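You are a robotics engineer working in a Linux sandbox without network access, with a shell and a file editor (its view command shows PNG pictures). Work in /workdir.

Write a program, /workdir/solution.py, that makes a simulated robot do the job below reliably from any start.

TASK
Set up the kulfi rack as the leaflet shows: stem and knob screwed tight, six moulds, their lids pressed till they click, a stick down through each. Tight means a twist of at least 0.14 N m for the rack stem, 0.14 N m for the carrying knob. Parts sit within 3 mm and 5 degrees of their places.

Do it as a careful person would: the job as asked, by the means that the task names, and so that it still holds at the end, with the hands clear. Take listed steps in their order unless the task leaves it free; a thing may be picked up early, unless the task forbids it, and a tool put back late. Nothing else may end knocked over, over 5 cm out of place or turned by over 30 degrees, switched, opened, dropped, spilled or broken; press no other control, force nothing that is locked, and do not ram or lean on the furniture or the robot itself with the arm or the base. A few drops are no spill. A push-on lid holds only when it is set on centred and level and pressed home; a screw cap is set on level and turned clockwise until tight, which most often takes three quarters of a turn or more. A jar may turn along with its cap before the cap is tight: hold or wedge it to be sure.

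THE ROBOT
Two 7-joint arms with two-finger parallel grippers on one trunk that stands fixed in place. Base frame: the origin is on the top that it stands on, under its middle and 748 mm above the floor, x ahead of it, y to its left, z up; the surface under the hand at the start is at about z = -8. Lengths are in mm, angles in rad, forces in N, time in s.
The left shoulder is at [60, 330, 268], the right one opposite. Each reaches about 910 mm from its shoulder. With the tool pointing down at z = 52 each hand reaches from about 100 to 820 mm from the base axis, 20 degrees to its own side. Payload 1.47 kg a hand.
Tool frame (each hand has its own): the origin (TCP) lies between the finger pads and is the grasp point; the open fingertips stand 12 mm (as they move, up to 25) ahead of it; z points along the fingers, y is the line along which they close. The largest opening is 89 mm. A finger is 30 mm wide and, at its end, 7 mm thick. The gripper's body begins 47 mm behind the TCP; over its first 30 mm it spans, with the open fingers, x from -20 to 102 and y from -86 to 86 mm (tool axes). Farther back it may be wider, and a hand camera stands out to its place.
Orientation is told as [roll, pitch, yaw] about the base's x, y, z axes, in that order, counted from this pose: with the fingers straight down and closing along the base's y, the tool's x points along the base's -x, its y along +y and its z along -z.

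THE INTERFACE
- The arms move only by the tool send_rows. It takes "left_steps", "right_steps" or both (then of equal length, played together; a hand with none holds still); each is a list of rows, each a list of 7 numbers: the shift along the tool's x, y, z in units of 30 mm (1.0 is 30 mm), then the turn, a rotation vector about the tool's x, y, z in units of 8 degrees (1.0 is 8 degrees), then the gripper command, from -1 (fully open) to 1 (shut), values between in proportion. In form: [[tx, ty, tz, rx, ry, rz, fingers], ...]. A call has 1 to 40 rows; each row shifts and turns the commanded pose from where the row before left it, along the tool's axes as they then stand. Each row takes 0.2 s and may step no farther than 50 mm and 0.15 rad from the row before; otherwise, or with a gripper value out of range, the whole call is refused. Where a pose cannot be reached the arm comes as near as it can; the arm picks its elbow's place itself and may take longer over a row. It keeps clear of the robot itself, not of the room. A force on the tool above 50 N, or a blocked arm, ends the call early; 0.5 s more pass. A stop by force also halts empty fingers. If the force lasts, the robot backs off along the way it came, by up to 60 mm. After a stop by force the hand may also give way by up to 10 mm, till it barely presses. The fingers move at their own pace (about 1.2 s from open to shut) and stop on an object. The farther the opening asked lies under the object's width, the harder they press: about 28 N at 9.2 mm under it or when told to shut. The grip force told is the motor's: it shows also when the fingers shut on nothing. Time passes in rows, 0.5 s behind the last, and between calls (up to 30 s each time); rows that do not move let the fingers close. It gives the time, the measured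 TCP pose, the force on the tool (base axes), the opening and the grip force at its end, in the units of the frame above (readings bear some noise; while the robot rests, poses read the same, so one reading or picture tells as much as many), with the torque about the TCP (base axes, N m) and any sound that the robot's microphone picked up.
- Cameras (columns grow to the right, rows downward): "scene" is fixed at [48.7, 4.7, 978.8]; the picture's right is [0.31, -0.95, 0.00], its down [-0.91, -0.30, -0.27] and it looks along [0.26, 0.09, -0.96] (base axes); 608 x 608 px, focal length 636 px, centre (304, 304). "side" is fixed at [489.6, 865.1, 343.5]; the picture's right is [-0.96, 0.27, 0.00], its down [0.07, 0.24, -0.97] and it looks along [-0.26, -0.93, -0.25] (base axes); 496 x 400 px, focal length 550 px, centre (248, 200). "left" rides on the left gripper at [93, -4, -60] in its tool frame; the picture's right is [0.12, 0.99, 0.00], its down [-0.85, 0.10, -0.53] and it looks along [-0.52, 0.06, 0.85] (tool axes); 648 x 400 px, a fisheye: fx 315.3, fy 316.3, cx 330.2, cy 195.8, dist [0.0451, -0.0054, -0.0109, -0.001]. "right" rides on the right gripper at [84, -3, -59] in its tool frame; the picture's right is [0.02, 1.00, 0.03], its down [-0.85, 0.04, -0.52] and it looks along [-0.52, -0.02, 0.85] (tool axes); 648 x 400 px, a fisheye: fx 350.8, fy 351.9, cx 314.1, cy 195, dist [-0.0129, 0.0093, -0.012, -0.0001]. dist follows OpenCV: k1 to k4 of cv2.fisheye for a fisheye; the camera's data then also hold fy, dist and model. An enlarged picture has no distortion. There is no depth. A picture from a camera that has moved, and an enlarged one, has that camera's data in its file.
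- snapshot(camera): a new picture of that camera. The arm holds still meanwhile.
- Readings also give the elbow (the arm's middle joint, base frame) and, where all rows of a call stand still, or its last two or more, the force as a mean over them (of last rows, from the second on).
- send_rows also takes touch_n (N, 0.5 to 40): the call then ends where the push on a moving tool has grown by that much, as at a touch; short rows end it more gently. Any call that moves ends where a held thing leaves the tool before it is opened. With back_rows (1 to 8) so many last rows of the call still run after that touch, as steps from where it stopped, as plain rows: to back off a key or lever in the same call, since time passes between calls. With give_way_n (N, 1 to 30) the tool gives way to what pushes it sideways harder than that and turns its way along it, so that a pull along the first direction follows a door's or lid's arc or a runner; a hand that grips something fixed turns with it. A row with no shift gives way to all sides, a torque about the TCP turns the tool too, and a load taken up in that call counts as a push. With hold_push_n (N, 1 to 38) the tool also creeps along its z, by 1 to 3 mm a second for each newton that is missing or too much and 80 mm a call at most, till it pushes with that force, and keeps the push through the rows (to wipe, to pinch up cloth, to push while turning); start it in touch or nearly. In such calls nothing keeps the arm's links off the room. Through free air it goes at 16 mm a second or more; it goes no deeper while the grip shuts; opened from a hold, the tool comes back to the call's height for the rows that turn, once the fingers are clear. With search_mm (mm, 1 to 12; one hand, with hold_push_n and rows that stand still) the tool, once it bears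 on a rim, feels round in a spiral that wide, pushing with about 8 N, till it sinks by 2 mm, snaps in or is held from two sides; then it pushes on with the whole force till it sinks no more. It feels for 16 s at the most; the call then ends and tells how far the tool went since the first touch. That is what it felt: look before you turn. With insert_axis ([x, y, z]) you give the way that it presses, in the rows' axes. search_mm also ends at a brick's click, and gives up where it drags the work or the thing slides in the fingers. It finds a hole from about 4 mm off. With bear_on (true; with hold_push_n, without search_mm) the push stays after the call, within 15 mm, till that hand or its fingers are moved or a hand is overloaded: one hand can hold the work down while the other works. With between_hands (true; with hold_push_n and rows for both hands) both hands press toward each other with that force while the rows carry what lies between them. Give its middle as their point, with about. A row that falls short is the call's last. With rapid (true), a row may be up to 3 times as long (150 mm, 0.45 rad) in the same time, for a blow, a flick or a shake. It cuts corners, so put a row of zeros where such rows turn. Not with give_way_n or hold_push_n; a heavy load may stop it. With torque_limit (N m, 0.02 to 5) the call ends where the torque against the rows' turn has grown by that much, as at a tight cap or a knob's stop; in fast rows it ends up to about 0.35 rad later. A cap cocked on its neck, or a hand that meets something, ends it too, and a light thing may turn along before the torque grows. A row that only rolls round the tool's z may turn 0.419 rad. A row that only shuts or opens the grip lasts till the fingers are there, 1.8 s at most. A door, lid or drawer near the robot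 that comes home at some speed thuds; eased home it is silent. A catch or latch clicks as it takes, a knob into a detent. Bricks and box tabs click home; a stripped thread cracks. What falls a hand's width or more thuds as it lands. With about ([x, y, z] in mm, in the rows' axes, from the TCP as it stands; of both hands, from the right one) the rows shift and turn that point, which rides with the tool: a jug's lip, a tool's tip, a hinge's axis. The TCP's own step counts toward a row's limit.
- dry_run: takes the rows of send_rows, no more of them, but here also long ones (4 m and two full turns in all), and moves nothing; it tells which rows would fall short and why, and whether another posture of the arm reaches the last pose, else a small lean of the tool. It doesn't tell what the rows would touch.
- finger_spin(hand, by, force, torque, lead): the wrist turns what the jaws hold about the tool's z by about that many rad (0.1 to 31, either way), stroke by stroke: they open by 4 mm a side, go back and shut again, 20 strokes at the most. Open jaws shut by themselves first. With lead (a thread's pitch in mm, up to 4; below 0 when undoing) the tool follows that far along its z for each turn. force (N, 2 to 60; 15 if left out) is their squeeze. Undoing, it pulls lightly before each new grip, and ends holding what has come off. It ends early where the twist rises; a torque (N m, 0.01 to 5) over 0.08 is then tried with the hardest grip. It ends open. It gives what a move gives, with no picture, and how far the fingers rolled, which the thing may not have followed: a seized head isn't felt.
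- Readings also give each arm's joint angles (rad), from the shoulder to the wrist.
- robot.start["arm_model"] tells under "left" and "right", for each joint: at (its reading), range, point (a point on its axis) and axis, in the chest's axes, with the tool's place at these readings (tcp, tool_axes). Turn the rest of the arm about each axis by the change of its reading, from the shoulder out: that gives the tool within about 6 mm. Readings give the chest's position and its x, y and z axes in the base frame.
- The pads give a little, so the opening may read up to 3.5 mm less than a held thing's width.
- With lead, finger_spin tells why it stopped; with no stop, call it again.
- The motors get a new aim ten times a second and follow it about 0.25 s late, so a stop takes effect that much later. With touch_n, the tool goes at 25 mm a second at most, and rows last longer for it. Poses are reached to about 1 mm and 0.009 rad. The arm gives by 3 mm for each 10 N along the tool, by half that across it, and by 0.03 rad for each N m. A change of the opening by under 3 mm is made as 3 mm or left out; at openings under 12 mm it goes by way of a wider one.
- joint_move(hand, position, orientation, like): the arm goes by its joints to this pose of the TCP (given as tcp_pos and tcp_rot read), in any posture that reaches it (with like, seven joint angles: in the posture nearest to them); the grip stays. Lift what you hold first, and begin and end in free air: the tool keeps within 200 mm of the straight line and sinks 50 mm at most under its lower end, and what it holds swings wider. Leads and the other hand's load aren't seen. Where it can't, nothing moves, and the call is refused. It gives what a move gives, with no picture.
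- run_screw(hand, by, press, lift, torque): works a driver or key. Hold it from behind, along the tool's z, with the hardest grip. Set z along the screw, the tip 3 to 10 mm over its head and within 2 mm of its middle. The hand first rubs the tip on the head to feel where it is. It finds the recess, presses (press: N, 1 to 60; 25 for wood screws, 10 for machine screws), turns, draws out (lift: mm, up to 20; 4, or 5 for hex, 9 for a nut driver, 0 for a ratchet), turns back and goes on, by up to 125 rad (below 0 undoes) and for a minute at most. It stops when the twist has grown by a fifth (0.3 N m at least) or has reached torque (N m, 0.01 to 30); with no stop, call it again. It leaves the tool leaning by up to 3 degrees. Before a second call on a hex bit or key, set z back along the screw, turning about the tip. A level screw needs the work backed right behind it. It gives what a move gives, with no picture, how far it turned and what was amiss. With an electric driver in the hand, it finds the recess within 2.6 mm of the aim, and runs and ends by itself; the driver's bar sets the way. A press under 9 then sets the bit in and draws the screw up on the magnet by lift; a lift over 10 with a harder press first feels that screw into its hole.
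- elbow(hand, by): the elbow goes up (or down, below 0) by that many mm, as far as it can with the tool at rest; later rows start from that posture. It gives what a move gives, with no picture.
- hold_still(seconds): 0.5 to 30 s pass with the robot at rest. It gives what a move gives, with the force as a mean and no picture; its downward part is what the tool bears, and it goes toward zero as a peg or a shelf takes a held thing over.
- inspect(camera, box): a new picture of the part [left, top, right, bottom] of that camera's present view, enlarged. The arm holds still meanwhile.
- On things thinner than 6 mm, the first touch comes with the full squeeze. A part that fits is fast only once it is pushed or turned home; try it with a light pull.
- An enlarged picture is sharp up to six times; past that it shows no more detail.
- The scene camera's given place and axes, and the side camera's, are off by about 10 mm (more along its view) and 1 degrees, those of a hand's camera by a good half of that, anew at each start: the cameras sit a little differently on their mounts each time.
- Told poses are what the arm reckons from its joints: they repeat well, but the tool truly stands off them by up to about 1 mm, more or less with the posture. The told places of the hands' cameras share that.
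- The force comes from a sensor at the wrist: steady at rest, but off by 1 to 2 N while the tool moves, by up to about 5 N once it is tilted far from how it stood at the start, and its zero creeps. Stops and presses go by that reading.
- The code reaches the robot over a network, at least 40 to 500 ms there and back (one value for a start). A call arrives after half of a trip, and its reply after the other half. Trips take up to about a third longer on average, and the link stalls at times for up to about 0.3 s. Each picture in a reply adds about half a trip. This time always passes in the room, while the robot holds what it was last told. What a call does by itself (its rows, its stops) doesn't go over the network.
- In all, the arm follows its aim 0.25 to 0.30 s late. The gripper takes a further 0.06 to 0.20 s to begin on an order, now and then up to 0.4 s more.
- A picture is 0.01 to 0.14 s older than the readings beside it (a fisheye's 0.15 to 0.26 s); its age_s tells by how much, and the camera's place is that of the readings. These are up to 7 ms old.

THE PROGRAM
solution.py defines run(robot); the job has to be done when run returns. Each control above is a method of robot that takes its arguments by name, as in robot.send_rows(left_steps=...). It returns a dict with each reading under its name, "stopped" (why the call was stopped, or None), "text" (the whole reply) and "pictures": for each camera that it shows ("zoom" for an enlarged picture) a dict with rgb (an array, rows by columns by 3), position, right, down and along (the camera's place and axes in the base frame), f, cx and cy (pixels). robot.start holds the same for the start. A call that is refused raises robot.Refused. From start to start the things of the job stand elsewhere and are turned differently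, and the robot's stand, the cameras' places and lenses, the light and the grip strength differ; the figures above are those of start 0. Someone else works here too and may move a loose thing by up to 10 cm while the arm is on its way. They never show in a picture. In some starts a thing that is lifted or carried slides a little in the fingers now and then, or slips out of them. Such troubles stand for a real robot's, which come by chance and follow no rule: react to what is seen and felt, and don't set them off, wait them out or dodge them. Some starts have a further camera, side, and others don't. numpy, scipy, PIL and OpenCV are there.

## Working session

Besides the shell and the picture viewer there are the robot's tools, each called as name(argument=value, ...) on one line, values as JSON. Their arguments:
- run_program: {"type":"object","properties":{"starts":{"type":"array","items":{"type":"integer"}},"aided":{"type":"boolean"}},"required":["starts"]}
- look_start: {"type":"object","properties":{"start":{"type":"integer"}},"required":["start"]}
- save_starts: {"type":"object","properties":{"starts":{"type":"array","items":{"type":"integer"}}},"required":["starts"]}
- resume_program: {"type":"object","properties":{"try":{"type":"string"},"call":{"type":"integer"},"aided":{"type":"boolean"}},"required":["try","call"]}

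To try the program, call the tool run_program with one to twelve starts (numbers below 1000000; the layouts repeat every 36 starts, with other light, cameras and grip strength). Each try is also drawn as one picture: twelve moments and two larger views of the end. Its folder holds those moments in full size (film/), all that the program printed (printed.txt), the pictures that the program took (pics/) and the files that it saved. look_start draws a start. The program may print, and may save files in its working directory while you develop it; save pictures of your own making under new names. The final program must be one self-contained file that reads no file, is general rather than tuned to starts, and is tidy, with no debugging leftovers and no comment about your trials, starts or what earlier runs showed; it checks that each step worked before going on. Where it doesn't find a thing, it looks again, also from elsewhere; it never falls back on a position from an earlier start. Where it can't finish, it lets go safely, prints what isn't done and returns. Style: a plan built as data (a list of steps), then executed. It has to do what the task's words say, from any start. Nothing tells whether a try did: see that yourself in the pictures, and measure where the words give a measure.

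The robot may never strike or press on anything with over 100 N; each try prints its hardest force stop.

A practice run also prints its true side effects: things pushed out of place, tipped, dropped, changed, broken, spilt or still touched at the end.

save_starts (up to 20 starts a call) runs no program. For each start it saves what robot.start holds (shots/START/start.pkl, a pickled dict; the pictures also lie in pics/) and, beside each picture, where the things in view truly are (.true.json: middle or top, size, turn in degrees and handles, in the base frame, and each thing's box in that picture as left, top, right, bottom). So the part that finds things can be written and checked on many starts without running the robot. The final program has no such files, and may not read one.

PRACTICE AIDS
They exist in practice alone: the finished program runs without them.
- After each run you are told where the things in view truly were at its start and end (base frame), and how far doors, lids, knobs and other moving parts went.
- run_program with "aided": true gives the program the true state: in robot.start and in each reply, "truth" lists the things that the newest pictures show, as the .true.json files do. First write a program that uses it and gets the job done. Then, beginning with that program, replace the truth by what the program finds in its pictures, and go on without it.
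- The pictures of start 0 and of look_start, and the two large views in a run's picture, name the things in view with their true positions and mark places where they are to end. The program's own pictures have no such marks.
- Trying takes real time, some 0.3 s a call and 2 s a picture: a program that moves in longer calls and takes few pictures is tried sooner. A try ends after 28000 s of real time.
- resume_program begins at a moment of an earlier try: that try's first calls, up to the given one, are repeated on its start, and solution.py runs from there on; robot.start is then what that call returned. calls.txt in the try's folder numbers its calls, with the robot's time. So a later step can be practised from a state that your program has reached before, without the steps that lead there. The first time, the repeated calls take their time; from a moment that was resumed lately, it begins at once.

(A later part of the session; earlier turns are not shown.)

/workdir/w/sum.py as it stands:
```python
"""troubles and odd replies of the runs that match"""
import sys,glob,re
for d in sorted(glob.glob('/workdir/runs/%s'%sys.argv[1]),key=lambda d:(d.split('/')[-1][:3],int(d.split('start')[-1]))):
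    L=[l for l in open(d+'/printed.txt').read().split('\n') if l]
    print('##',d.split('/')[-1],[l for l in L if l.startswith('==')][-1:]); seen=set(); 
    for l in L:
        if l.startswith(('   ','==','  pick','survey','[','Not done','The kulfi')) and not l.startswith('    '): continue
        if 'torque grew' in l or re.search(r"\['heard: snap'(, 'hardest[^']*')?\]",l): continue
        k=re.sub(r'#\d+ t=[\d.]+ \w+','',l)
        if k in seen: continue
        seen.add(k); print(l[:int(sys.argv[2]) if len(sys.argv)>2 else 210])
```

run_program(starts=[148,108,109,113,116,118,122,124,127,131,133,143])

```text
start 148: the program ran to its end; ended at 2074 s after 935 calls; force stops 0; side effects: none; picture: runs/030_start148/film.png
truly, at the start (base frame, mm): mould rack middle [295.0, 20.0, 36.0], turned -81.0 degrees; kulfi mould middle [293.0, 298.0, 45.0], turned -60.0 degrees; bamboo stick middle [495.0, -8.0, 76.0], turned 97.0 degrees; kulfi mould middle [120.0, 152.0, 37.0], turned 68.0 degrees; bamboo stick middle [489.0, 41.0, 76.0], turned 97.0 degrees; kulfi mould middle [115.0, 55.0, 37.0], turned 72.0 degrees; bamboo stick middle [483.0, 90.0, 76.0], turned 97.0 degrees; kulfi mould middle [271.0, 196.0, 45.0], turned -134.0 degrees; bamboo stick middle [477.0, 138.0, 76.0], turned 97.0 degrees; kulfi mould middle [365.0, 223.0, 45.0], turned -35.0 degrees; bamboo stick middle [471.0, 187.0, 76.0], turned 97.0 degrees; kulfi mould middle [545.0, 304.0, 15.0], turned 92.0 degrees; bamboo stick middle [465.0, 236.0, 76.0], turned 97.0 degrees; rack stem middle [500.0, -72.0, 66.0], turned -148.0 degrees; carrying knob middle [423.0, 42.0, 20.0], turned -68.0 degrees; mould lid middle [104.0, -174.0, 3.0], turned 143.0 degrees
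truly, at the end (base frame, mm): mould rack middle [297.0, 20.0, 36.0], turned -82.0 degrees; kulfi mould middle [308.0, -49.0, 50.0], turned -108.0 degrees; bamboo stick middle [287.0, 88.0, 81.0], turned 77.0 degrees; kulfi mould middle [244.0, -22.0, 50.0], turned 9.0 degrees; bamboo stick middle [350.0, 63.0, 81.0], turned 116.0 degrees; kulfi mould middle [287.0, 88.0, 50.0], turned -140.0 degrees; bamboo stick middle [233.0, 45.0, 81.0], turned 32.0 degrees; kulfi mould middle [350.0, 63.0, 50.0], turned -84.0 degrees; bamboo stick middle [244.0, -22.0, 81.0], turned 68.0 degrees; kulfi mould middle [233.0, 46.0, 50.0], turned -113.0 degrees; bamboo stick middle [308.0, -48.0, 81.0], turned 29.0 degrees; kulfi mould middle [360.0, -5.0, 50.0], turned -176.0 degrees; bamboo stick middle [360.0, -5.0, 81.0], turned 62.0 degrees; rack stem middle [297.0, 20.0, 116.0], turned 97.0 degrees; carrying knob middle [297.0, 20.0, 181.0], turned 36.0 degrees; mould lid middle [244.0, -22.0, 95.0], turned -17.0 degrees
open 19
   examine stick [466.5 235.9  76.9] tilt 3.3 moved [ 7.  -4.  -0.2] share 0.73 True
   rack [297.   19.4   2.1] [-0.1 -0.1 38.5] share 0.42
   held foot [-0.1  0.3 -0.1] turn 0.3 share 0.84
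   host [-0.7  0.2  0. ] share 0.68
   rests at 1.5 [ 0.2 -0.4  0.3]
   examine stick [360.4  -5.8  80.5] tilt 0.5 moved [-0.5 -0.6  0. ] share 0.56 True
== [put stick 6 in] call 928 sim 2069 real 3833 cpu 1173
== [take the hands clear] call 929 sim 2074 real 3836 cpu 1173
The kulfi rack is set up.

start 108: the program ran to its end; ended at 1265 s after 663 calls; force stops 0; side effects: none; picture: runs/030_start108/film.png
truly, at the start (base frame, mm): mould rack middle [256.0, 92.0, 30.0], turned -109.0 degrees; kulfi mould middle [273.0, 395.0, 38.0], turned 24.0 degrees; bamboo stick middle [440.0, 28.0, 66.0], turned 77.0 degrees; kulfi mould middle [265.0, 333.0, 38.0], turned -154.0 degrees; bamboo stick middle [449.0, 71.0, 66.0], turned 82.0 degrees; kulfi mould middle [244.0, 213.0, 38.0], turned -78.0 degrees; bamboo stick middle [459.0, 115.0, 66.0], turned 77.0 degrees; kulfi mould middle [219.0, 406.0, 38.0], turned 56.0 degrees; bamboo stick middle [469.0, 158.0, 66.0], turned 77.0 degrees; kulfi mould middle [400.0, 150.0, 38.0], turned -122.0 degrees; bamboo stick middle [478.0, 197.0, 66.0], turned 93.0 degrees; kulfi mould middle [331.0, 284.0, 38.0], turned 139.0 degrees; bamboo stick middle [489.0, 245.0, 66.0], turned 57.0 degrees; rack stem middle [429.0, -53.0, 57.0], turned -110.0 degrees; carrying knob middle [315.0, -137.0, 15.0], turned -131.0 degrees; mould lid middle [74.0, 94.0, 0.0], turned 167.0 degrees
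truly, at the end (base frame, mm): mould rack middle [259.0, 90.0, 30.0], turned -108.0 degrees; kulfi mould middle [240.0, 31.0, 43.0], turned -63.0 degrees; bamboo stick middle [277.0, 149.0, 71.0], turned 90.0 degrees; kulfi mould middle [198.0, 77.0, 43.0], turned -171.0 degrees; bamboo stick middle [320.0, 103.0, 71.0], turned 68.0 degrees; kulfi mould middle [320.0, 103.0, 43.0], turned -45.0 degrees; bamboo stick middle [217.0, 137.0, 71.0], turned 21.0 degrees; kulfi mould middle [300.0, 44.0, 43.0], turned 91.0 degrees; bamboo stick middle [199.0, 77.0, 71.0], turned -59.0 degrees; kulfi mould middle [277.0, 149.0, 43.0], turned 155.0 degrees; bamboo stick middle [240.0, 31.0, 71.0], turned 57.0 degrees; kulfi mould middle [218.0, 137.0, 43.0], turned 115.0 degrees; bamboo stick middle [299.0, 45.0, 71.0], turned 34.0 degrees; rack stem middle [259.0, 90.0, 102.0], turned 158.0 degrees; carrying knob middle [259.0, 90.0, 161.0], turned 92.0 degrees; mould lid middle [218.0, 137.0, 83.0], turned -153.0 degrees
0 open 18
   examine stick [487.8 246.8  65.7] tilt 2.8 moved [ 0.5  5.8 -0.1] share 0.71 True
   rack [258.1  90.3  -0.7] [ 0.   0.1 12. ] share 0.51
   held foot [ 0.7 -0.2  0.1] turn 0.2 share 0.72
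   host [-0.7 -0.   0. ] share 0.77
   rests at 0.4 [-0.4  0.   0.7]
   examine stick [299.2  43.9  69.9] tilt 0.9 moved [ 0.1 -1.1 -0. ] share 0.63 True
== [put stick 6 in] call 658 sim 1259 real 2223 cpu 255
== [take the hands clear] call 660 sim 1265 real 2226 cpu 255
The kulfi rack is set up.

start 109: the program ran to its end; ended at 1169 s after 668 calls; force stops 0; side effects: none; picture: runs/030_start109/film.png
truly, at the start (base frame, mm): mould rack middle [297.0, 25.0, 35.0], turned -15.0 degrees; kulfi mould middle [227.0, 355.0, 43.0], turned -104.0 degrees; bamboo stick middle [481.0, -5.0, 72.0], turned 93.0 degrees; kulfi mould middle [174.0, 183.0, 43.0], turned 144.0 degrees; bamboo stick middle [474.0, 42.0, 72.0], turned 95.0 degrees; kulfi mould middle [120.0, 46.0, 35.0], turned -65.0 degrees; bamboo stick middle [477.0, 88.0, 72.0], turned 93.0 degrees; kulfi mould middle [232.0, 276.0, 43.0], turned 60.0 degrees; bamboo stick middle [475.0, 133.0, 72.0], turned 93.0 degrees; kulfi mould middle [389.0, 166.0, 43.0], turned 145.0 degrees; bamboo stick middle [471.0, 177.0, 72.0], turned 93.0 degrees; kulfi mould middle [422.0, 270.0, 43.0], turned 97.0 degrees; bamboo stick middle [471.0, 227.0, 72.0], turned 93.0 degrees; rack stem middle [469.0, -83.0, 63.0], turned -50.0 degrees; carrying knob middle [469.0, -206.0, 19.0], turned -147.0 degrees; mould lid middle [312.0, -172.0, 11.0], turned 105.0 degrees
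truly, at the end (base frame, mm): mould rack middle [298.0, 25.0, 35.0], turned -9.0 degrees; kulfi mould middle [361.0, 14.0, 48.0], turned -126.0 degrees; bamboo stick middle [275.0, 84.0, 77.0], turned 9.0 degrees; kulfi mould middle [234.0, 36.0, 48.0], turned -34.0 degrees; bamboo stick middle [339.0, 74.0, 77.0], turned 101.0 degrees; kulfi mould middle [275.0, 85.0, 48.0], turned 83.0 degrees; bamboo stick middle [233.0, 36.0, 77.0], turned 101.0 degrees; kulfi mould middle [257.0, -25.0, 48.0], turned -41.0 degrees; bamboo stick middle [257.0, -26.0, 77.0], turned 100.0 degrees; kulfi mould middle [339.0, 74.0, 48.0], turned -86.0 degrees; bamboo stick middle [320.0, -36.0, 77.0], turned 12.0 degrees; kulfi mould middle [320.0, -36.0, 48.0], turned 122.0 degrees; bamboo stick middle [361.0, 14.0, 77.0], turned 53.0 degrees; rack stem middle [298.0, 25.0, 109.0], turned 44.0 degrees; carrying knob middle [298.0, 25.0, 171.0], turned -134.0 degrees; mould lid middle [275.0, 85.0, 90.0], turned -176.0 degrees
0 open 19
   examine stick [472.1 228.2  72.7] tilt 3.1 moved [ 4.6  6.1 -0.2] share 0.70 True
   rack [298.1  24.8   2.8] [ 0.1 -0.1 50.5] share 0.53
   held foot [-1.5  0.6  0.1] turn 0.8 share 0.72
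   host [ 0.4 -0.5  0. ] share 0.69
   rests at 1.7 [-1.  -0.1  0. ]
   examine stick [361.8  13.4  76.2] tilt 0.9 moved [ 0.4 -1.6 -0. ] share 0.70 True
== [put stick 6 in] call 664 sim 1164 real 2125 cpu 258
== [take the hands clear] call 665 sim 1169 real 2128 cpu 258
The kulfi rack is set up.

start 113: the program ran to its end; ended at 1136 s after 639 calls; force stops 0; side effects: none; picture: runs/030_start113/film.png
truly, at the start (base frame, mm): mould rack middle [238.0, -20.0, 37.0], turned -7.0 degrees; kulfi mould middle [144.0, 194.0, 38.0], turned -2.0 degrees; bamboo stick middle [503.0, -24.0, 76.0], turned 98.0 degrees; kulfi mould middle [269.0, 120.0, 46.0], turned -56.0 degrees; bamboo stick middle [498.0, 27.0, 76.0], turned 98.0 degrees; kulfi mould middle [206.0, 322.0, 46.0], turned 93.0 degrees; bamboo stick middle [491.0, 71.0, 76.0], turned 98.0 degrees; kulfi mould middle [189.0, 110.0, 46.0], turned -16.0 degrees; bamboo stick middle [486.0, 120.0, 76.0], turned 98.0 degrees; kulfi mould middle [412.0, 175.0, 46.0], turned 135.0 degrees; bamboo stick middle [480.0, 168.0, 76.0], turned 98.0 degrees; kulfi mould middle [399.0, 261.0, 46.0], turned -46.0 degrees; bamboo stick middle [473.0, 215.0, 76.0], turned 98.0 degrees; rack stem middle [509.0, -108.0, 66.0], turned -138.0 degrees; carrying knob middle [415.0, 25.0, 21.0], turned -165.0 degrees; mould lid middle [272.0, -178.0, 13.0], turned 77.0 degrees
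truly, at the end (base frame, mm): mould rack middle [269.0, -7.0, 37.0], turned -6.0 degrees; kulfi mould middle [230.0, -60.0, 51.0], turned -66.0 degrees; bamboo stick middle [241.0, 54.0, 81.0], turned -7.0 degrees; kulfi mould middle [308.0, 46.0, 51.0], turned -70.0 degrees; bamboo stick middle [308.0, 47.0, 81.0], turned 124.0 degrees; kulfi mould middle [335.0, -14.0, 51.0], turned 70.0 degrees; bamboo stick middle [204.0, 0.0, 81.0], turned 66.0 degrees; kulfi mould middle [242.0, 53.0, 51.0], turned 71.0 degrees; bamboo stick middle [230.0, -60.0, 81.0], turned 24.0 degrees; kulfi mould middle [204.0, 0.0, 51.0], turned 174.0 degrees; bamboo stick middle [297.0, -69.0, 81.0], turned 64.0 degrees; kulfi mould middle [297.0, -69.0, 51.0], turned 0.0 degrees; bamboo stick middle [336.0, -13.0, 81.0], turned 84.0 degrees; rack stem middle [269.0, -7.0, 114.0], turned -171.0 degrees; carrying knob middle [269.0, -7.0, 177.0], turned -8.0 degrees; mould lid middle [242.0, 53.0, 94.0], turned -165.0 degrees
0.13 open 19
   examine stick [475.5 215.   76.8] tilt 2.0 moved [ 5.8  2.2 -0.1] share 0.70 True
   rack [271.   -7.5   4.6] [-0.3 -0.3 54.1] share 0.39
   held foot [-1.6 -0.4  0.3] turn 0.8 share 0.78
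   host [-0.2  0.7  0.1] share 0.60
   rests at 1.0 [ 0.2 -0.2  0.9]
   examine stick [337.1 -13.5  80.8] tilt 0.6 moved [0.3 1.2 0. ] share 0.65 True
== [put stick 6 in] call 638 sim 1132 real 2126 cpu 253
== [take the hands clear] call 639 sim 1136 real 2128 cpu 253
The kulfi rack is set up.

start 116: the program ran to its end; ended at 1107 s after 614 calls; force stops 0; side effects: none; picture: runs/030_start116/film.png
truly, at the start (base frame, mm): mould rack middle [237.0, 78.0, 37.0], turned 101.0 degrees; kulfi mould middle [241.0, 372.0, 46.0], turned 35.0 degrees; bamboo stick middle [490.0, -17.0, 76.0], turned 85.0 degrees; kulfi mould middle [217.0, 277.0, 46.0], turned -91.0 degrees; bamboo stick middle [495.0, 31.0, 76.0], turned 85.0 degrees; kulfi mould middle [348.0, 312.0, 46.0], turned 84.0 degrees; bamboo stick middle [499.0, 79.0, 76.0], turned 85.0 degrees; kulfi mould middle [283.0, 249.0, 46.0], turned 164.0 degrees; bamboo stick middle [503.0, 127.0, 76.0], turned 85.0 degrees; kulfi mould middle [391.0, -98.0, 46.0], turned -169.0 degrees; bamboo stick middle [508.0, 176.0, 76.0], turned 85.0 degrees; kulfi mould middle [443.0, 343.0, 46.0], turned -169.0 degrees; bamboo stick middle [512.0, 223.0, 76.0], turned 85.0 degrees; rack stem middle [477.0, -101.0, 66.0], turned 136.0 degrees; carrying knob middle [411.0, -200.0, 21.0], turned -67.0 degrees; mould lid middle [243.0, -87.0, 13.0], turned -101.0 degrees
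truly, at the end (base frame, mm): mould rack middle [270.0, 76.0, 37.0], turned 104.0 degrees; kulfi mould middle [286.0, 11.0, 51.0], turned 34.0 degrees; bamboo stick middle [222.0, 30.0, 81.0], turned 17.0 degrees; kulfi mould middle [254.0, 141.0, 51.0], turned 26.0 degrees; bamboo stick middle [254.0, 142.0, 81.0], turned 34.0 degrees; kulfi mould middle [221.0, 30.0, 51.0], turned 123.0 degrees; bamboo stick middle [317.0, 122.0, 81.0], turned 102.0 degrees; kulfi mould middle [317.0, 122.0, 51.0], turned 6.0 degrees; bamboo stick middle [206.0, 94.0, 81.0], turned 112.0 degrees; kulfi mould middle [206.0, 94.0, 51.0], turned -50.0 degrees; bamboo stick middle [286.0, 12.0, 81.0], turned 55.0 degrees; kulfi mould middle [334.0, 58.0, 51.0], turned -66.0 degrees; bamboo stick middle [334.0, 58.0, 81.0], turned 85.0 degrees; rack stem middle [270.0, 76.0, 115.0], turned -33.0 degrees; carrying knob middle [270.0, 76.0, 178.0], turned -179.0 degrees; mould lid middle [254.0, 141.0, 94.0], turned -5.0 degrees
an 0.00 open 19
   examine stick [511.6 221.5  75.6] tilt 1.8 moved [ 4.  -1.5 -0. ] share 0.69 True
   rack [269.9  75.7   4.9] [-0.1 -0.  44. ] share 0.52
   held foot [-0.2  0.4 -0.8] turn 0.3 share 0.84
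   host [0.6 0.  0. ] share 0.64
   rests at 0.2 [-1.1 -0.8  0.5]
   examine stick [334.6  57.5  81.2] tilt 0.3 moved [1.  0.1 0. ] share 0.74 True
== [put stick 6 in] call 612 sim 1101 real 2057 cpu 244
== [take the hands clear] call 614 sim 1106 real 2061 cpu 244
The kulfi rack is set up.

start 118: the program ran to its end; ended at 1239 s after 657 calls; force stops 0; side effects: none; picture: runs/030_start118/film.png
truly, at the start (base frame, mm): mould rack middle [297.0, -167.0, 34.0], turned -82.0 degrees; kulfi mould middle [97.0, 45.0, 33.0], turned -46.0 degrees; bamboo stick middle [473.0, -174.0, 68.0], turned 85.0 degrees; kulfi mould middle [80.0, -135.0, 33.0], turned -65.0 degrees; bamboo stick middle [475.0, -127.0, 68.0], turned 85.0 degrees; kulfi mould middle [313.0, 48.0, 41.0], turned 56.0 degrees; bamboo stick middle [478.0, -84.0, 68.0], turned 85.0 degrees; kulfi mould middle [240.0, 176.0, 41.0], turned -62.0 degrees; bamboo stick middle [485.0, -42.0, 68.0], turned 85.0 degrees; kulfi mould middle [418.0, -45.0, 41.0], turned 141.0 degrees; bamboo stick middle [488.0, -2.0, 68.0], turned 85.0 degrees; kulfi mould middle [380.0, 152.0, 41.0], turned -80.0 degrees; bamboo stick middle [492.0, 44.0, 68.0], turned 85.0 degrees; rack stem middle [479.0, -295.0, 60.0], turned 153.0 degrees; carrying knob middle [495.0, -358.0, 19.0], turned 152.0 degrees; mould lid middle [268.0, -480.0, 12.0], turned 139.0 degrees
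truly, at the end (base frame, mm): mould rack middle [301.0, -171.0, 34.0], turned -68.0 degrees; kulfi mould middle [264.0, -219.0, 46.0], turned -159.0 degrees; bamboo stick middle [337.0, -123.0, 73.0], turned 99.0 degrees; kulfi mould middle [241.0, -162.0, 46.0], turned 116.0 degrees; bamboo stick middle [277.0, -116.0, 73.0], turned 114.0 degrees; kulfi mould middle [278.0, -116.0, 46.0], turned 152.0 degrees; bamboo stick middle [241.0, -163.0, 73.0], turned 54.0 degrees; kulfi mould middle [361.0, -178.0, 46.0], turned -24.0 degrees; bamboo stick middle [264.0, -219.0, 73.0], turned 93.0 degrees; kulfi mould middle [338.0, -123.0, 46.0], turned 38.0 degrees; bamboo stick middle [325.0, -227.0, 73.0], turned 123.0 degrees; kulfi mould middle [325.0, -226.0, 46.0], turned 58.0 degrees; bamboo stick middle [361.0, -178.0, 73.0], turned 122.0 degrees; rack stem middle [301.0, -171.0, 103.0], turned -148.0 degrees; carrying knob middle [301.0, -171.0, 160.0], turned -161.0 degrees; mould lid middle [361.0, -178.0, 85.0], turned 176.0 degrees
18
   examine stick [493.   44.1  69. ] tilt 4.0 moved [ 6.1  4.6 -0.2] share 0.72 True
   rack [ 301.5 -171.4    4.9] [-0.1  0.1 52.6] share 0.52
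   held foot [-0.4  0.1  0.4] turn 0.3 share 0.78
   host [-0.1  0.3  0. ] share 0.73
   rests at -0.1 [-1.1 -0.2  1.1]
   examine stick [ 360.9 -178.5   73.3] tilt 0.3 moved [-0.2  0.5  0. ] share 0.70 True
== [put stick 6 in] call 656 sim 1233 real 2217 cpu 253
== [take the hands clear] call 657 sim 1239 real 2220 cpu 253
The kulfi rack is set up.

start 122: the program ran to its end; ended at 1302 s after 621 calls; force stops 0; side effects: none; picture: runs/030_start122/film.png
truly, at the start (base frame, mm): mould rack middle [288.0, -36.0, 37.0], turned 176.0 degrees; kulfi mould middle [281.0, 108.0, 45.0], turned 179.0 degrees; bamboo stick middle [445.0, -83.0, 75.0], turned 82.0 degrees; kulfi mould middle [93.0, 235.0, 37.0], turned 76.0 degrees; bamboo stick middle [452.0, -37.0, 75.0], turned 82.0 degrees; kulfi mould middle [108.0, 51.0, 37.0], turned -104.0 degrees; bamboo stick middle [458.0, 10.0, 75.0], turned 82.0 degrees; kulfi mould middle [243.0, 174.0, 45.0], turned -27.0 degrees; bamboo stick middle [463.0, 61.0, 75.0], turned 84.0 degrees; kulfi mould middle [352.0, 123.0, 45.0], turned -13.0 degrees; bamboo stick middle [471.0, 102.0, 75.0], turned 82.0 degrees; kulfi mould middle [439.0, 219.0, 45.0], turned -178.0 degrees; bamboo stick middle [477.0, 149.0, 75.0], turned 82.0 degrees; rack stem middle [465.0, -205.0, 65.0], turned -111.0 degrees; carrying knob middle [438.0, -284.0, 21.0], turned -8.0 degrees; mould lid middle [41.0, -156.0, 5.0], turned -126.0 degrees
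truly, at the end (base frame, mm): mould rack middle [289.0, -35.0, 37.0], turned -173.0 degrees; kulfi mould middle [315.0, 25.0, 50.0], turned -109.0 degrees; bamboo stick middle [250.0, 18.0, 80.0], turned 65.0 degrees; kulfi mould middle [354.0, -27.0, 50.0], turned 147.0 degrees; bamboo stick middle [314.0, 25.0, 80.0], turned 103.0 degrees; kulfi mould middle [225.0, -44.0, 50.0], turned 79.0 degrees; bamboo stick middle [225.0, -44.0, 80.0], turned 138.0 degrees; kulfi mould middle [264.0, -96.0, 50.0], turned 45.0 degrees; bamboo stick middle [265.0, -95.0, 80.0], turned -178.0 degrees; kulfi mould middle [250.0, 18.0, 50.0], turned 79.0 degrees; bamboo stick middle [330.0, -86.0, 80.0], turned 127.0 degrees; kulfi mould middle [330.0, -87.0, 50.0], turned -114.0 degrees; bamboo stick middle [353.0, -27.0, 80.0], turned 43.0 degrees; rack stem middle [289.0, -35.0, 112.0], turned 164.0 degrees; carrying knob middle [289.0, -35.0, 174.0], turned 51.0 degrees; mould lid middle [264.0, -96.0, 93.0], turned 146.0 degrees
0.00 open 19
   examine stick [476.8 148.6  75.1] tilt 2.2 moved [-0.9 -4.7 -0. ] share 0.69 True
   rack [289.5 -35.3   5.4] [-0.  -0.  67.4] share 0.44
   held foot [-1.3 -0.3 -0.4] turn 0.7 share 0.84
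   host [-0.2  0.1  0. ] share 0.64
   rests at 0.7 [-0.8 -0.3  1.4]
   examine stick [353.5 -26.8  79.7] tilt 0.4 moved [-1. -0.  0.] share 0.70 True
== [put stick 6 in] call 620 sim 1297 real 2213 cpu 251
== [take the hands clear] call 621 sim 1302 real 2216 cpu 251
The kulfi rack is set up.

start 124: the program ran to its end; ended at 1237 s after 663 calls; force stops 0; side effects: none; picture: runs/030_start124/film.png
truly, at the start (base frame, mm): mould rack middle [230.0, 3.0, 37.0], turned -158.0 degrees; kulfi mould middle [151.0, 279.0, 45.0], turned -111.0 degrees; bamboo stick middle [501.0, 50.0, 75.0], turned 101.0 degrees; kulfi mould middle [252.0, 260.0, 45.0], turned -139.0 degrees; bamboo stick middle [497.0, 97.0, 75.0], turned 101.0 degrees; kulfi mould middle [238.0, 165.0, 45.0], turned -80.0 degrees; bamboo stick middle [488.0, 143.0, 75.0], turned 101.0 degrees; kulfi mould middle [219.0, 320.0, 45.0], turned -30.0 degrees; bamboo stick middle [474.0, 188.0, 75.0], turned 101.0 degrees; kulfi mould middle [387.0, 109.0, 45.0], turned 112.0 degrees; bamboo stick middle [470.0, 235.0, 75.0], turned 101.0 degrees; kulfi mould middle [305.0, 327.0, 45.0], turned -91.0 degrees; bamboo stick middle [461.0, 281.0, 75.0], turned 101.0 degrees; rack stem middle [506.0, -67.0, 65.0], turned 103.0 degrees; carrying knob middle [543.0, -163.0, 21.0], turned -131.0 degrees; mould lid middle [221.0, -125.0, 13.0], turned 159.0 degrees
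truly, at the end (base frame, mm): mould rack middle [263.0, -1.0, 37.0], turned -154.0 degrees; kulfi mould middle [317.0, -37.0, 50.0], turned -113.0 degrees; bamboo stick middle [321.0, 28.0, 80.0], turned 118.0 degrees; kulfi mould middle [209.0, 35.0, 50.0], turned 70.0 degrees; bamboo stick middle [268.0, 64.0, 80.0], turned 36.0 degrees; kulfi mould middle [321.0, 28.0, 50.0], turned -14.0 degrees; bamboo stick middle [209.0, 35.0, 80.0], turned 95.0 degrees; kulfi mould middle [205.0, -30.0, 50.0], turned -111.0 degrees; bamboo stick middle [205.0, -30.0, 80.0], turned 101.0 degrees; kulfi mould middle [268.0, 64.0, 50.0], turned -99.0 degrees; bamboo stick middle [259.0, -66.0, 80.0], turned 17.0 degrees; kulfi mould middle [259.0, -66.0, 50.0], turned -74.0 degrees; bamboo stick middle [317.0, -38.0, 80.0], turned 64.0 degrees; rack stem middle [263.0, -1.0, 112.0], turned -8.0 degrees; carrying knob middle [263.0, -1.0, 174.0], turned -128.0 degrees; mould lid middle [321.0, 28.0, 93.0], turned -88.0 degrees
0.00 open 19
   examine stick [461.3 281.8  73.3] tilt 3.2 moved [ 5.9 -4.1 -0.2] share 0.72 True
   rack [263.5  -0.7   4.9] [-0.  -0.1 26.4] share 0.56
   held foot [-1.1 -1.2 -1.4] turn 0.5 share 0.76
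   host [-0.1  0.1  0. ] share 0.68
   rests at 0.6 [0.4 0.1 0.1]
   examine stick [317.3 -37.3  79.4] tilt 0.4 moved [-0.7 -0.6  0. ] share 0.67 True
== [put stick 6 in] call 659 sim 1230 real 2282 cpu 257
== [take the hands clear] call 663 sim 1237 real 2287 cpu 257
The kulfi rack is set up.

start 127: the program ran to its end; ended at 1243 s after 663 calls; force stops 0; side effects: none; picture: runs/030_start127/film.png
truly, at the start (base frame, mm): mould rack middle [343.0, -96.0, 33.0], turned -69.0 degrees; kulfi mould middle [80.0, 29.0, 32.0], turned -92.0 degrees; bamboo stick middle [544.0, -80.0, 67.0], turned 105.0 degrees; kulfi mould middle [266.0, 26.0, 40.0], turned 42.0 degrees; bamboo stick middle [534.0, -34.0, 67.0], turned 105.0 degrees; kulfi mould middle [192.0, 123.0, 40.0], turned -24.0 degrees; bamboo stick middle [523.0, 7.0, 67.0], turned 105.0 degrees; kulfi mould middle [328.0, 57.0, 40.0], turned -47.0 degrees; bamboo stick middle [512.0, 47.0, 67.0], turned 105.0 degrees; kulfi mould middle [413.0, 49.0, 40.0], turned 67.0 degrees; bamboo stick middle [501.0, 89.0, 67.0], turned 105.0 degrees; kulfi mould middle [439.0, 240.0, 40.0], turned 175.0 degrees; bamboo stick middle [490.0, 132.0, 67.0], turned 105.0 degrees; rack stem middle [535.0, -147.0, 59.0], turned -6.0 degrees; carrying knob middle [455.0, -107.0, 18.0], turned -74.0 degrees; mould lid middle [322.0, -297.0, 11.0], turned 106.0 degrees
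truly, at the end (base frame, mm): mould rack middle [346.0, -93.0, 33.0], turned -59.0 degrees; kulfi mould middle [377.0, -144.0, 45.0], turned -164.0 degrees; bamboo stick middle [314.0, -42.0, 72.0], turned 171.0 degrees; kulfi mould middle [375.0, -42.0, 45.0], turned -81.0 degrees; bamboo stick middle [375.0, -42.0, 72.0], turned 108.0 degrees; kulfi mould middle [317.0, -146.0, 45.0], turned -167.0 degrees; bamboo stick middle [287.0, -94.0, 72.0], turned 81.0 degrees; kulfi mould middle [315.0, -43.0, 45.0], turned 41.0 degrees; bamboo stick middle [317.0, -146.0, 72.0], turned 21.0 degrees; kulfi mould middle [287.0, -95.0, 45.0], turned 104.0 degrees; bamboo stick middle [377.0, -145.0, 72.0], turned 121.0 degrees; kulfi mould middle [406.0, -92.0, 45.0], turned -95.0 degrees; bamboo stick middle [406.0, -92.0, 72.0], turned 50.0 degrees; rack stem middle [346.0, -93.0, 102.0], turned -39.0 degrees; carrying knob middle [346.0, -93.0, 158.0], turned 131.0 degrees; mould lid middle [287.0, -95.0, 84.0], turned 140.0 degrees
0 open 18
   examine stick [490.4 133.1  65.6] tilt 3.6 moved [ 2.6  6.3 -0.2] share 0.64 True
   rack [347.  -92.6   1.7] [ 0.1 -0.2 61.4] share 0.56
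   held foot [-0.3  0.1  0. ] turn 0.3 share 0.70
   host [ 0.2 -0.2 -0. ] share 0.69
   rests at 0.4 [-0.5 -0.5  0.5]
   examine stick [406.5 -91.2  69.9] tilt 0.2 moved [-0.2  0.2  0. ] share 0.68 True
== [put stick 6 in] call 662 sim 1239 real 2251 cpu 248
== [take the hands clear] call 663 sim 1243 real 2254 cpu 248
The kulfi rack is set up.

start 131: the program ran to its end; ended at 1403 s after 642 calls; force stops 0; side effects: none; picture: runs/030_start131/film.png
truly, at the start (base frame, mm): mould rack middle [276.0, -44.0, 35.0], turned 173.0 degrees; kulfi mould middle [124.0, 195.0, 36.0], turned -141.0 degrees; bamboo stick middle [477.0, -82.0, 74.0], turned 81.0 degrees; kulfi mould middle [227.0, 191.0, 43.0], turned 120.0 degrees; bamboo stick middle [484.0, -34.0, 74.0], turned 81.0 degrees; kulfi mould middle [249.0, 97.0, 43.0], turned 78.0 degrees; bamboo stick middle [492.0, 19.0, 74.0], turned 61.0 degrees; kulfi mould middle [301.0, 278.0, 43.0], turned 36.0 degrees; bamboo stick middle [500.0, 62.0, 74.0], turned 81.0 degrees; kulfi mould middle [373.0, 176.0, 43.0], turned -54.0 degrees; bamboo stick middle [505.0, 115.0, 74.0], turned 85.0 degrees; kulfi mould middle [504.0, 222.0, 43.0], turned -5.0 degrees; bamboo stick middle [515.0, 163.0, 74.0], turned 74.0 degrees; rack stem middle [464.0, -165.0, 65.0], turned -127.0 degrees; carrying knob middle [405.0, -109.0, 19.0], turned -138.0 degrees; mould lid middle [63.0, -235.0, 2.0], turned 53.0 degrees
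truly, at the end (base frame, mm): mould rack middle [279.0, -44.0, 35.0], turned 179.0 degrees; kulfi mould middle [245.0, -102.0, 49.0], turned 167.0 degrees; bamboo stick middle [313.0, 15.0, 79.0], turned 105.0 degrees; kulfi mould middle [211.0, -44.0, 49.0], turned -123.0 degrees; bamboo stick middle [246.0, 15.0, 79.0], turned 25.0 degrees; kulfi mould middle [314.0, 14.0, 49.0], turned -44.0 degrees; bamboo stick middle [211.0, -43.0, 79.0], turned 45.0 degrees; kulfi mould middle [312.0, -102.0, 49.0], turned 65.0 degrees; bamboo stick middle [245.0, -102.0, 79.0], turned -4.0 degrees; kulfi mould middle [246.0, 15.0, 49.0], turned -33.0 degrees; bamboo stick middle [312.0, -102.0, 79.0], turned 50.0 degrees; kulfi mould middle [347.0, -45.0, 49.0], turned -164.0 degrees; bamboo stick middle [347.0, -44.0, 79.0], turned 71.0 degrees; rack stem middle [279.0, -44.0, 113.0], turned 116.0 degrees; carrying knob middle [279.0, -44.0, 178.0], turned 132.0 degrees; mould lid middle [347.0, -45.0, 93.0], turned -27.0 degrees
0.13 open 19
   examine stick [514.7 163.5  73.5] tilt 2.9 moved [-2.2  6.3 -0.1] share 0.72 True
   rack [280.2 -44.   -0.1] [-0.1 -0.1 59.5] share 0.48
   held foot [-1.3 -0.5 -0.6] turn 0.6 share 0.66
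   host [-0.2  0.2  0. ] share 0.64
   rests at 2.5 [0.6 0.4 0.7]
   examine stick [348.2 -44.9  77.2] tilt 0.4 moved [ 1.1 -0.7  0. ] share 0.66 True
== [put stick 6 in] call 641 sim 1398 real 2351 cpu 260
== [take the hands clear] call 642 sim 1403 real 2354 cpu 260
The kulfi rack is set up.

start 133: the program ran to its end; ended at 1223 s after 653 calls; force stops 0; side effects: none; picture: runs/030_start133/film.png
truly, at the start (base frame, mm): mould rack middle [295.0, -26.0, 33.0], turned -79.0 degrees; kulfi mould middle [252.0, 111.0, 41.0], turned 150.0 degrees; bamboo stick middle [493.0, -54.0, 71.0], turned 95.0 degrees; kulfi mould middle [119.0, 70.0, 33.0], turned 142.0 degrees; bamboo stick middle [492.0, -2.0, 71.0], turned 77.0 degrees; kulfi mould middle [138.0, 241.0, 33.0], turned 98.0 degrees; bamboo stick middle [483.0, 43.0, 71.0], turned 112.0 degrees; kulfi mould middle [286.0, 250.0, 41.0], turned 104.0 degrees; bamboo stick middle [484.0, 89.0, 71.0], turned 95.0 degrees; kulfi mould middle [396.0, 189.0, 41.0], turned -158.0 degrees; bamboo stick middle [478.0, 134.0, 71.0], turned 95.0 degrees; kulfi mould middle [489.0, 266.0, 41.0], turned -110.0 degrees; bamboo stick middle [474.0, 185.0, 71.0], turned 95.0 degrees; rack stem middle [495.0, -166.0, 62.0], turned -150.0 degrees; carrying knob middle [431.0, 41.0, 17.0], turned 26.0 degrees; mould lid middle [125.0, -36.0, 1.0], turned -11.0 degrees
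truly, at the end (base frame, mm): mould rack middle [298.0, -26.0, 33.0], turned -78.0 degrees; kulfi mould middle [347.0, 18.0, 46.0], turned 12.0 degrees; bamboo stick middle [285.0, 36.0, 76.0], turned 138.0 degrees; kulfi mould middle [285.0, 37.0, 46.0], turned -105.0 degrees; bamboo stick middle [347.0, 18.0, 76.0], turned 96.0 degrees; kulfi mould middle [312.0, -91.0, 46.0], turned 60.0 degrees; bamboo stick middle [235.0, -6.0, 76.0], turned 90.0 degrees; kulfi mould middle [249.0, -70.0, 46.0], turned 171.0 degrees; bamboo stick middle [248.0, -71.0, 76.0], turned -158.0 degrees; kulfi mould middle [236.0, -6.0, 46.0], turned -147.0 degrees; bamboo stick middle [312.0, -91.0, 76.0], turned 102.0 degrees; kulfi mould middle [359.0, -47.0, 46.0], turned 23.0 degrees; bamboo stick middle [359.0, -47.0, 76.0], turned 105.0 degrees; rack stem middle [298.0, -26.0, 109.0], turned 179.0 degrees; carrying knob middle [298.0, -26.0, 171.0], turned 0.0 degrees; mould lid middle [347.0, 18.0, 89.0], turned 76.0 degrees
3 open 19
   examine stick [474.1 184.7  71.3] tilt 1.8 moved [-0.8  4.2 -0. ] share 0.69 True
   rack [298.3 -26.3   1.2] [-0.  -0.  41.9] share 0.37
   held foot [ 0.6 -1.   0. ] turn 0.3 share 0.80
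   host [-1.  -0.5  0. ] share 0.57
   rests at 0.6 [-0.1  0.6  0. ]
   examine stick [360.  -46.5  75.8] tilt 0.4 moved [-0.7 -0.1  0. ] share 0.72 True
== [put stick 6 in] call 649 sim 1219 real 2225 cpu 259
== [take the hands clear] call 650 sim 1223 real 2227 cpu 259
The kulfi rack is set up.

start 143: the program ran to its end; ended at 1277 s after 635 calls; force stops 0; side effects: none; picture: runs/030_start143/film.png
truly, at the start (base frame, mm): mould rack middle [303.0, -36.0, 36.0], turned -77.0 degrees; kulfi mould middle [237.0, 219.0, 44.0], turned 3.0 degrees; bamboo stick middle [498.0, -87.0, 74.0], turned 88.0 degrees; kulfi mould middle [131.0, -28.0, 37.0], turned 72.0 degrees; bamboo stick middle [500.0, -40.0, 74.0], turned 88.0 degrees; kulfi mould middle [269.0, 93.0, 44.0], turned 6.0 degrees; bamboo stick middle [502.0, 7.0, 74.0], turned 88.0 degrees; kulfi mould middle [98.0, 189.0, 37.0], turned 67.0 degrees; bamboo stick middle [503.0, 53.0, 74.0], turned 88.0 degrees; kulfi mould middle [435.0, -78.0, 44.0], turned 131.0 degrees; bamboo stick middle [505.0, 100.0, 74.0], turned 88.0 degrees; kulfi mould middle [515.0, 234.0, 44.0], turned -53.0 degrees; bamboo stick middle [507.0, 143.0, 74.0], turned 83.0 degrees; rack stem middle [504.0, -173.0, 65.0], turned 13.0 degrees; carrying knob middle [426.0, -160.0, 20.0], turned 23.0 degrees; mould lid middle [217.0, -355.0, 12.0], turned -70.0 degrees
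truly, at the end (base frame, mm): mould rack middle [305.0, -37.0, 36.0], turned -74.0 degrees; kulfi mould middle [260.0, -85.0, 49.0], turned 70.0 degrees; bamboo stick middle [288.0, 26.0, 79.0], turned 76.0 degrees; kulfi mould middle [242.0, -21.0, 49.0], turned -155.0 degrees; bamboo stick middle [350.0, 10.0, 79.0], turned 110.0 degrees; kulfi mould middle [350.0, 10.0, 49.0], turned -5.0 degrees; bamboo stick middle [242.0, -22.0, 79.0], turned 107.0 degrees; kulfi mould middle [323.0, -100.0, 49.0], turned 52.0 degrees; bamboo stick middle [260.0, -85.0, 79.0], turned -154.0 degrees; kulfi mould middle [288.0, 26.0, 49.0], turned -140.0 degrees; bamboo stick middle [322.0, -100.0, 79.0], turned 36.0 degrees; kulfi mould middle [369.0, -53.0, 49.0], turned 44.0 degrees; bamboo stick middle [369.0, -53.0, 79.0], turned 132.0 degrees; rack stem middle [305.0, -37.0, 112.0], turned -110.0 degrees; carrying knob middle [305.0, -37.0, 173.0], turned -35.0 degrees; mould lid middle [323.0, -100.0, 92.0], turned -168.0 degrees
6 open 19
   examine stick [507.8 140.8  74. ] tilt 2.5 moved [ 3.4 -4.4 -0.1] share 0.69 True
   rack [305.  -38.1   4. ] [-0.2  0.1 46. ] share 0.48
   held foot [-0.7  0.3 -0.1] turn 0.4 share 0.77
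   host [ 0.7 -0.6  0. ] share 0.68
   rests at 1.4 [-1.2 -0.7  1. ]
   examine stick [368.2 -53.8  78.5] tilt 0.3 moved [ 0.1 -0.1  0. ] share 0.67 True
== [put stick 6 in] call 631 sim 1270 real 2248 cpu 243
== [take the hands clear] call 632 sim 1277 real 2252 cpu 243
The kulfi rack is set up.
```

```bash
cd /workdir; ls; ls w | head -150; wc -l src/*; cat w/build.sh
```

```text
__pycache__
pics
runs
shots
solution.py
src
start0
w
_all.py
_tail.py
a.txt
armfit.py
b.txt
banktail.py
base.py
build.sh
cal.pkl
cal2.pkl
cal3.pkl
calls.py
cam.py
d1.txt
d2.txt
dev.py
devtail.py
droptail.py
dry.py
e1.py
e10.py
e11.py
e12.py
e13.py
e14.py
e15.py
e16.py
e17.py
e18.py
e19.py
e2.py
e20.py
e21.py
e22.py
e23.py
e24.py
e25.py
e26.py
e27.py
e28.py
e29.py
e3.py
e30.py
e4.py
e5.py
e6.py
e7.py
e8.py
e9.py
ends022.png
fake.py
held.py
hough.py
hue.pkl
jm.npy
kin.py
leaf.pkl
log.sh
lying.py
lyingmoulds.pkl
m0.png
m1.png
m2.png
m3.png
m4.png
m5.png
meas.py
meas2.py
meas3.py
mk.sh
mont.py
moves.pkl
moves_all.pkl
o.png
resume.py
room.py
single.pkl
src_021
src_022
src_024
src_025
src_030
src_c4
src_c5
st.py
sticktail.py
sub.py
sum.py
t.py
t1.py
t10.py
t11.py
t12.py
t13.py
t14.py
t15.py
t16.py
t17.py
t18.py
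t19.py
t2.py
t20.py
t21.py
t22.py
t23.py
t24.py
t25.py
t26.py
t27.py
t28.py
t29.py
t3.py
t30.py
t31.py
t32.py
t33.py
t34.py
t35.py
t36.py
t37.py
t38.py
t39.py
t4.py
t40.py
t41.py
t42.py
t43.py
t44.py
t45.py
t46.py
t47.py
t48.py
t49.py
t5.py
t50.py
t51.py
t52.py
t53.py
t54.py
t55.py
t56.py
t57.py
t58.py
t59.py
t6.py
t60.py
t61.py
t62.py
t63.py
t64.py
    95 src/a_geom.py
   205 src/b_view.py
   282 src/c_shapes.py
   139 src/d_arm.py
   165 src/e_hand.py
   350 src/f_world.py
   280 src/g_find.py
   221 src/h_scout.py
   182 src/i_handle.py
   292 src/j_assemble.py
    69 src/z_run.py
  2280 total
#!/bin/bash
# build.sh dev|final [extra tail files]
cd /workdir
if [ "$1" = final ]; then cat src/*.py | grep -v '# DEV$' > solution.py; else shift; cat src/*.py w/devtail.py "$@" > solution.py; fi
python -m py_compile solution.py && wc -l solution.py
```

```bash
cd /workdir/w; export OMP_NUM_THREADS=1; python sum.py '030*' 200 | grep -v 'head pan' | cut -c1-200 | head -150
```

```text
## 030_start108 ['== [take the hands clear] call 660 sim 1265 real 2226 cpu 255']
put mould 2 in: the fingers met something on their way to the mould
  #463 REFUSED joint_move it found no way there; nothing moved
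  #464 REFUSED joint_move it found no way there; nothing moved
  #465 REFUSED joint_move it found no way there; nothing moved
## 030_start109 ['== [take the hands clear] call 665 sim 1169 real 2128 cpu 258']
  #60 REFUSED joint_move it found no way there; nothing moved
  #61 REFUSED joint_move it found no way there; nothing moved
  #62 REFUSED joint_move it found no way there; nothing moved
  #530 t=910.5 send_rows ['stopped in row 4 (left hand): the held thing left the tool; the commanded pose is now the measured one']
click lid 6 home: stopped in row 4 (left hand): the held thing left the tool; the commanded pose is now the measured one
## 030_start113 ['== [take the hands clear] call 639 sim 1136 real 2128 cpu 253']
  steady -24.181428025496956 [27.   9.   0.3] []
set lid 2 on: the fingers missed the lid
## 030_start116 ['== [take the hands clear] call 614 sim 1106 real 2061 cpu 244']
  steady -29.979266124041573 [33.  -3.   0.2] []
## 030_start118 ['== [take the hands clear] call 657 sim 1239 real 2220 cpu 253']
put mould 5 in: the mould isn't where it was
## 030_start122 ['== [take the hands clear] call 621 sim 1302 real 2216 cpu 251']
set lid 1 on: the fingers missed the lid
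## 030_start124 ['== [take the hands clear] call 663 sim 1237 real 2287 cpu 257']
  #100 t=182.5 send_rows ['stopped in row 5 (right hand): the held thing left the tool; the commanded pose is now the measured one']
set the stem on: stopped in row 5 (right hand): the held thing left the tool; the commanded pose is now the measured one
  steady -20.631366625365388 [27.  -3.   0.1] []
## 030_start127 ['== [take the hands clear] call 663 sim 1243 real 2254 cpu 248']
set lid 2 on: the fingers missed the lid
## 030_start131 ['== [take the hands clear] call 642 sim 1403 real 2354 cpu 260']
  aside left [  62.5 -232.    24.2] lean 0.40 open 64
## 030_start133 ['== [take the hands clear] call 650 sim 1223 real 2227 cpu 259']
put mould 4 in: the mould isn't where it was
  #386 REFUSED joint_move it found no way there; nothing moved
  #387 REFUSED joint_move it found no way there; nothing moved
  #388 REFUSED joint_move it found no way there; nothing moved
## 030_start143 ['== [take the hands clear] call 632 sim 1277 real 2252 cpu 243']
  #59 REFUSED joint_move it found no way there; nothing moved
  #60 REFUSED joint_move it found no way there; nothing moved
  #61 REFUSED joint_move it found no way there; nothing moved
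## 030_start148 ['== [take the hands clear] call 929 sim 2074 real 3836 cpu 1173']
  #260 REFUSED joint_move it found no way there; nothing moved
  #261 REFUSED joint_move it found no way there; nothing moved
  #262 REFUSED joint_move it found no way there; nothing moved
  #578 REFUSED joint_move it found no way there; nothing moved
  #579 REFUSED joint_move it found no way there; nothing moved
  #580 REFUSED joint_move it found no way there; nothing moved
  aside left [525.3 302.1  23.8] lean 1.80 open 49
```

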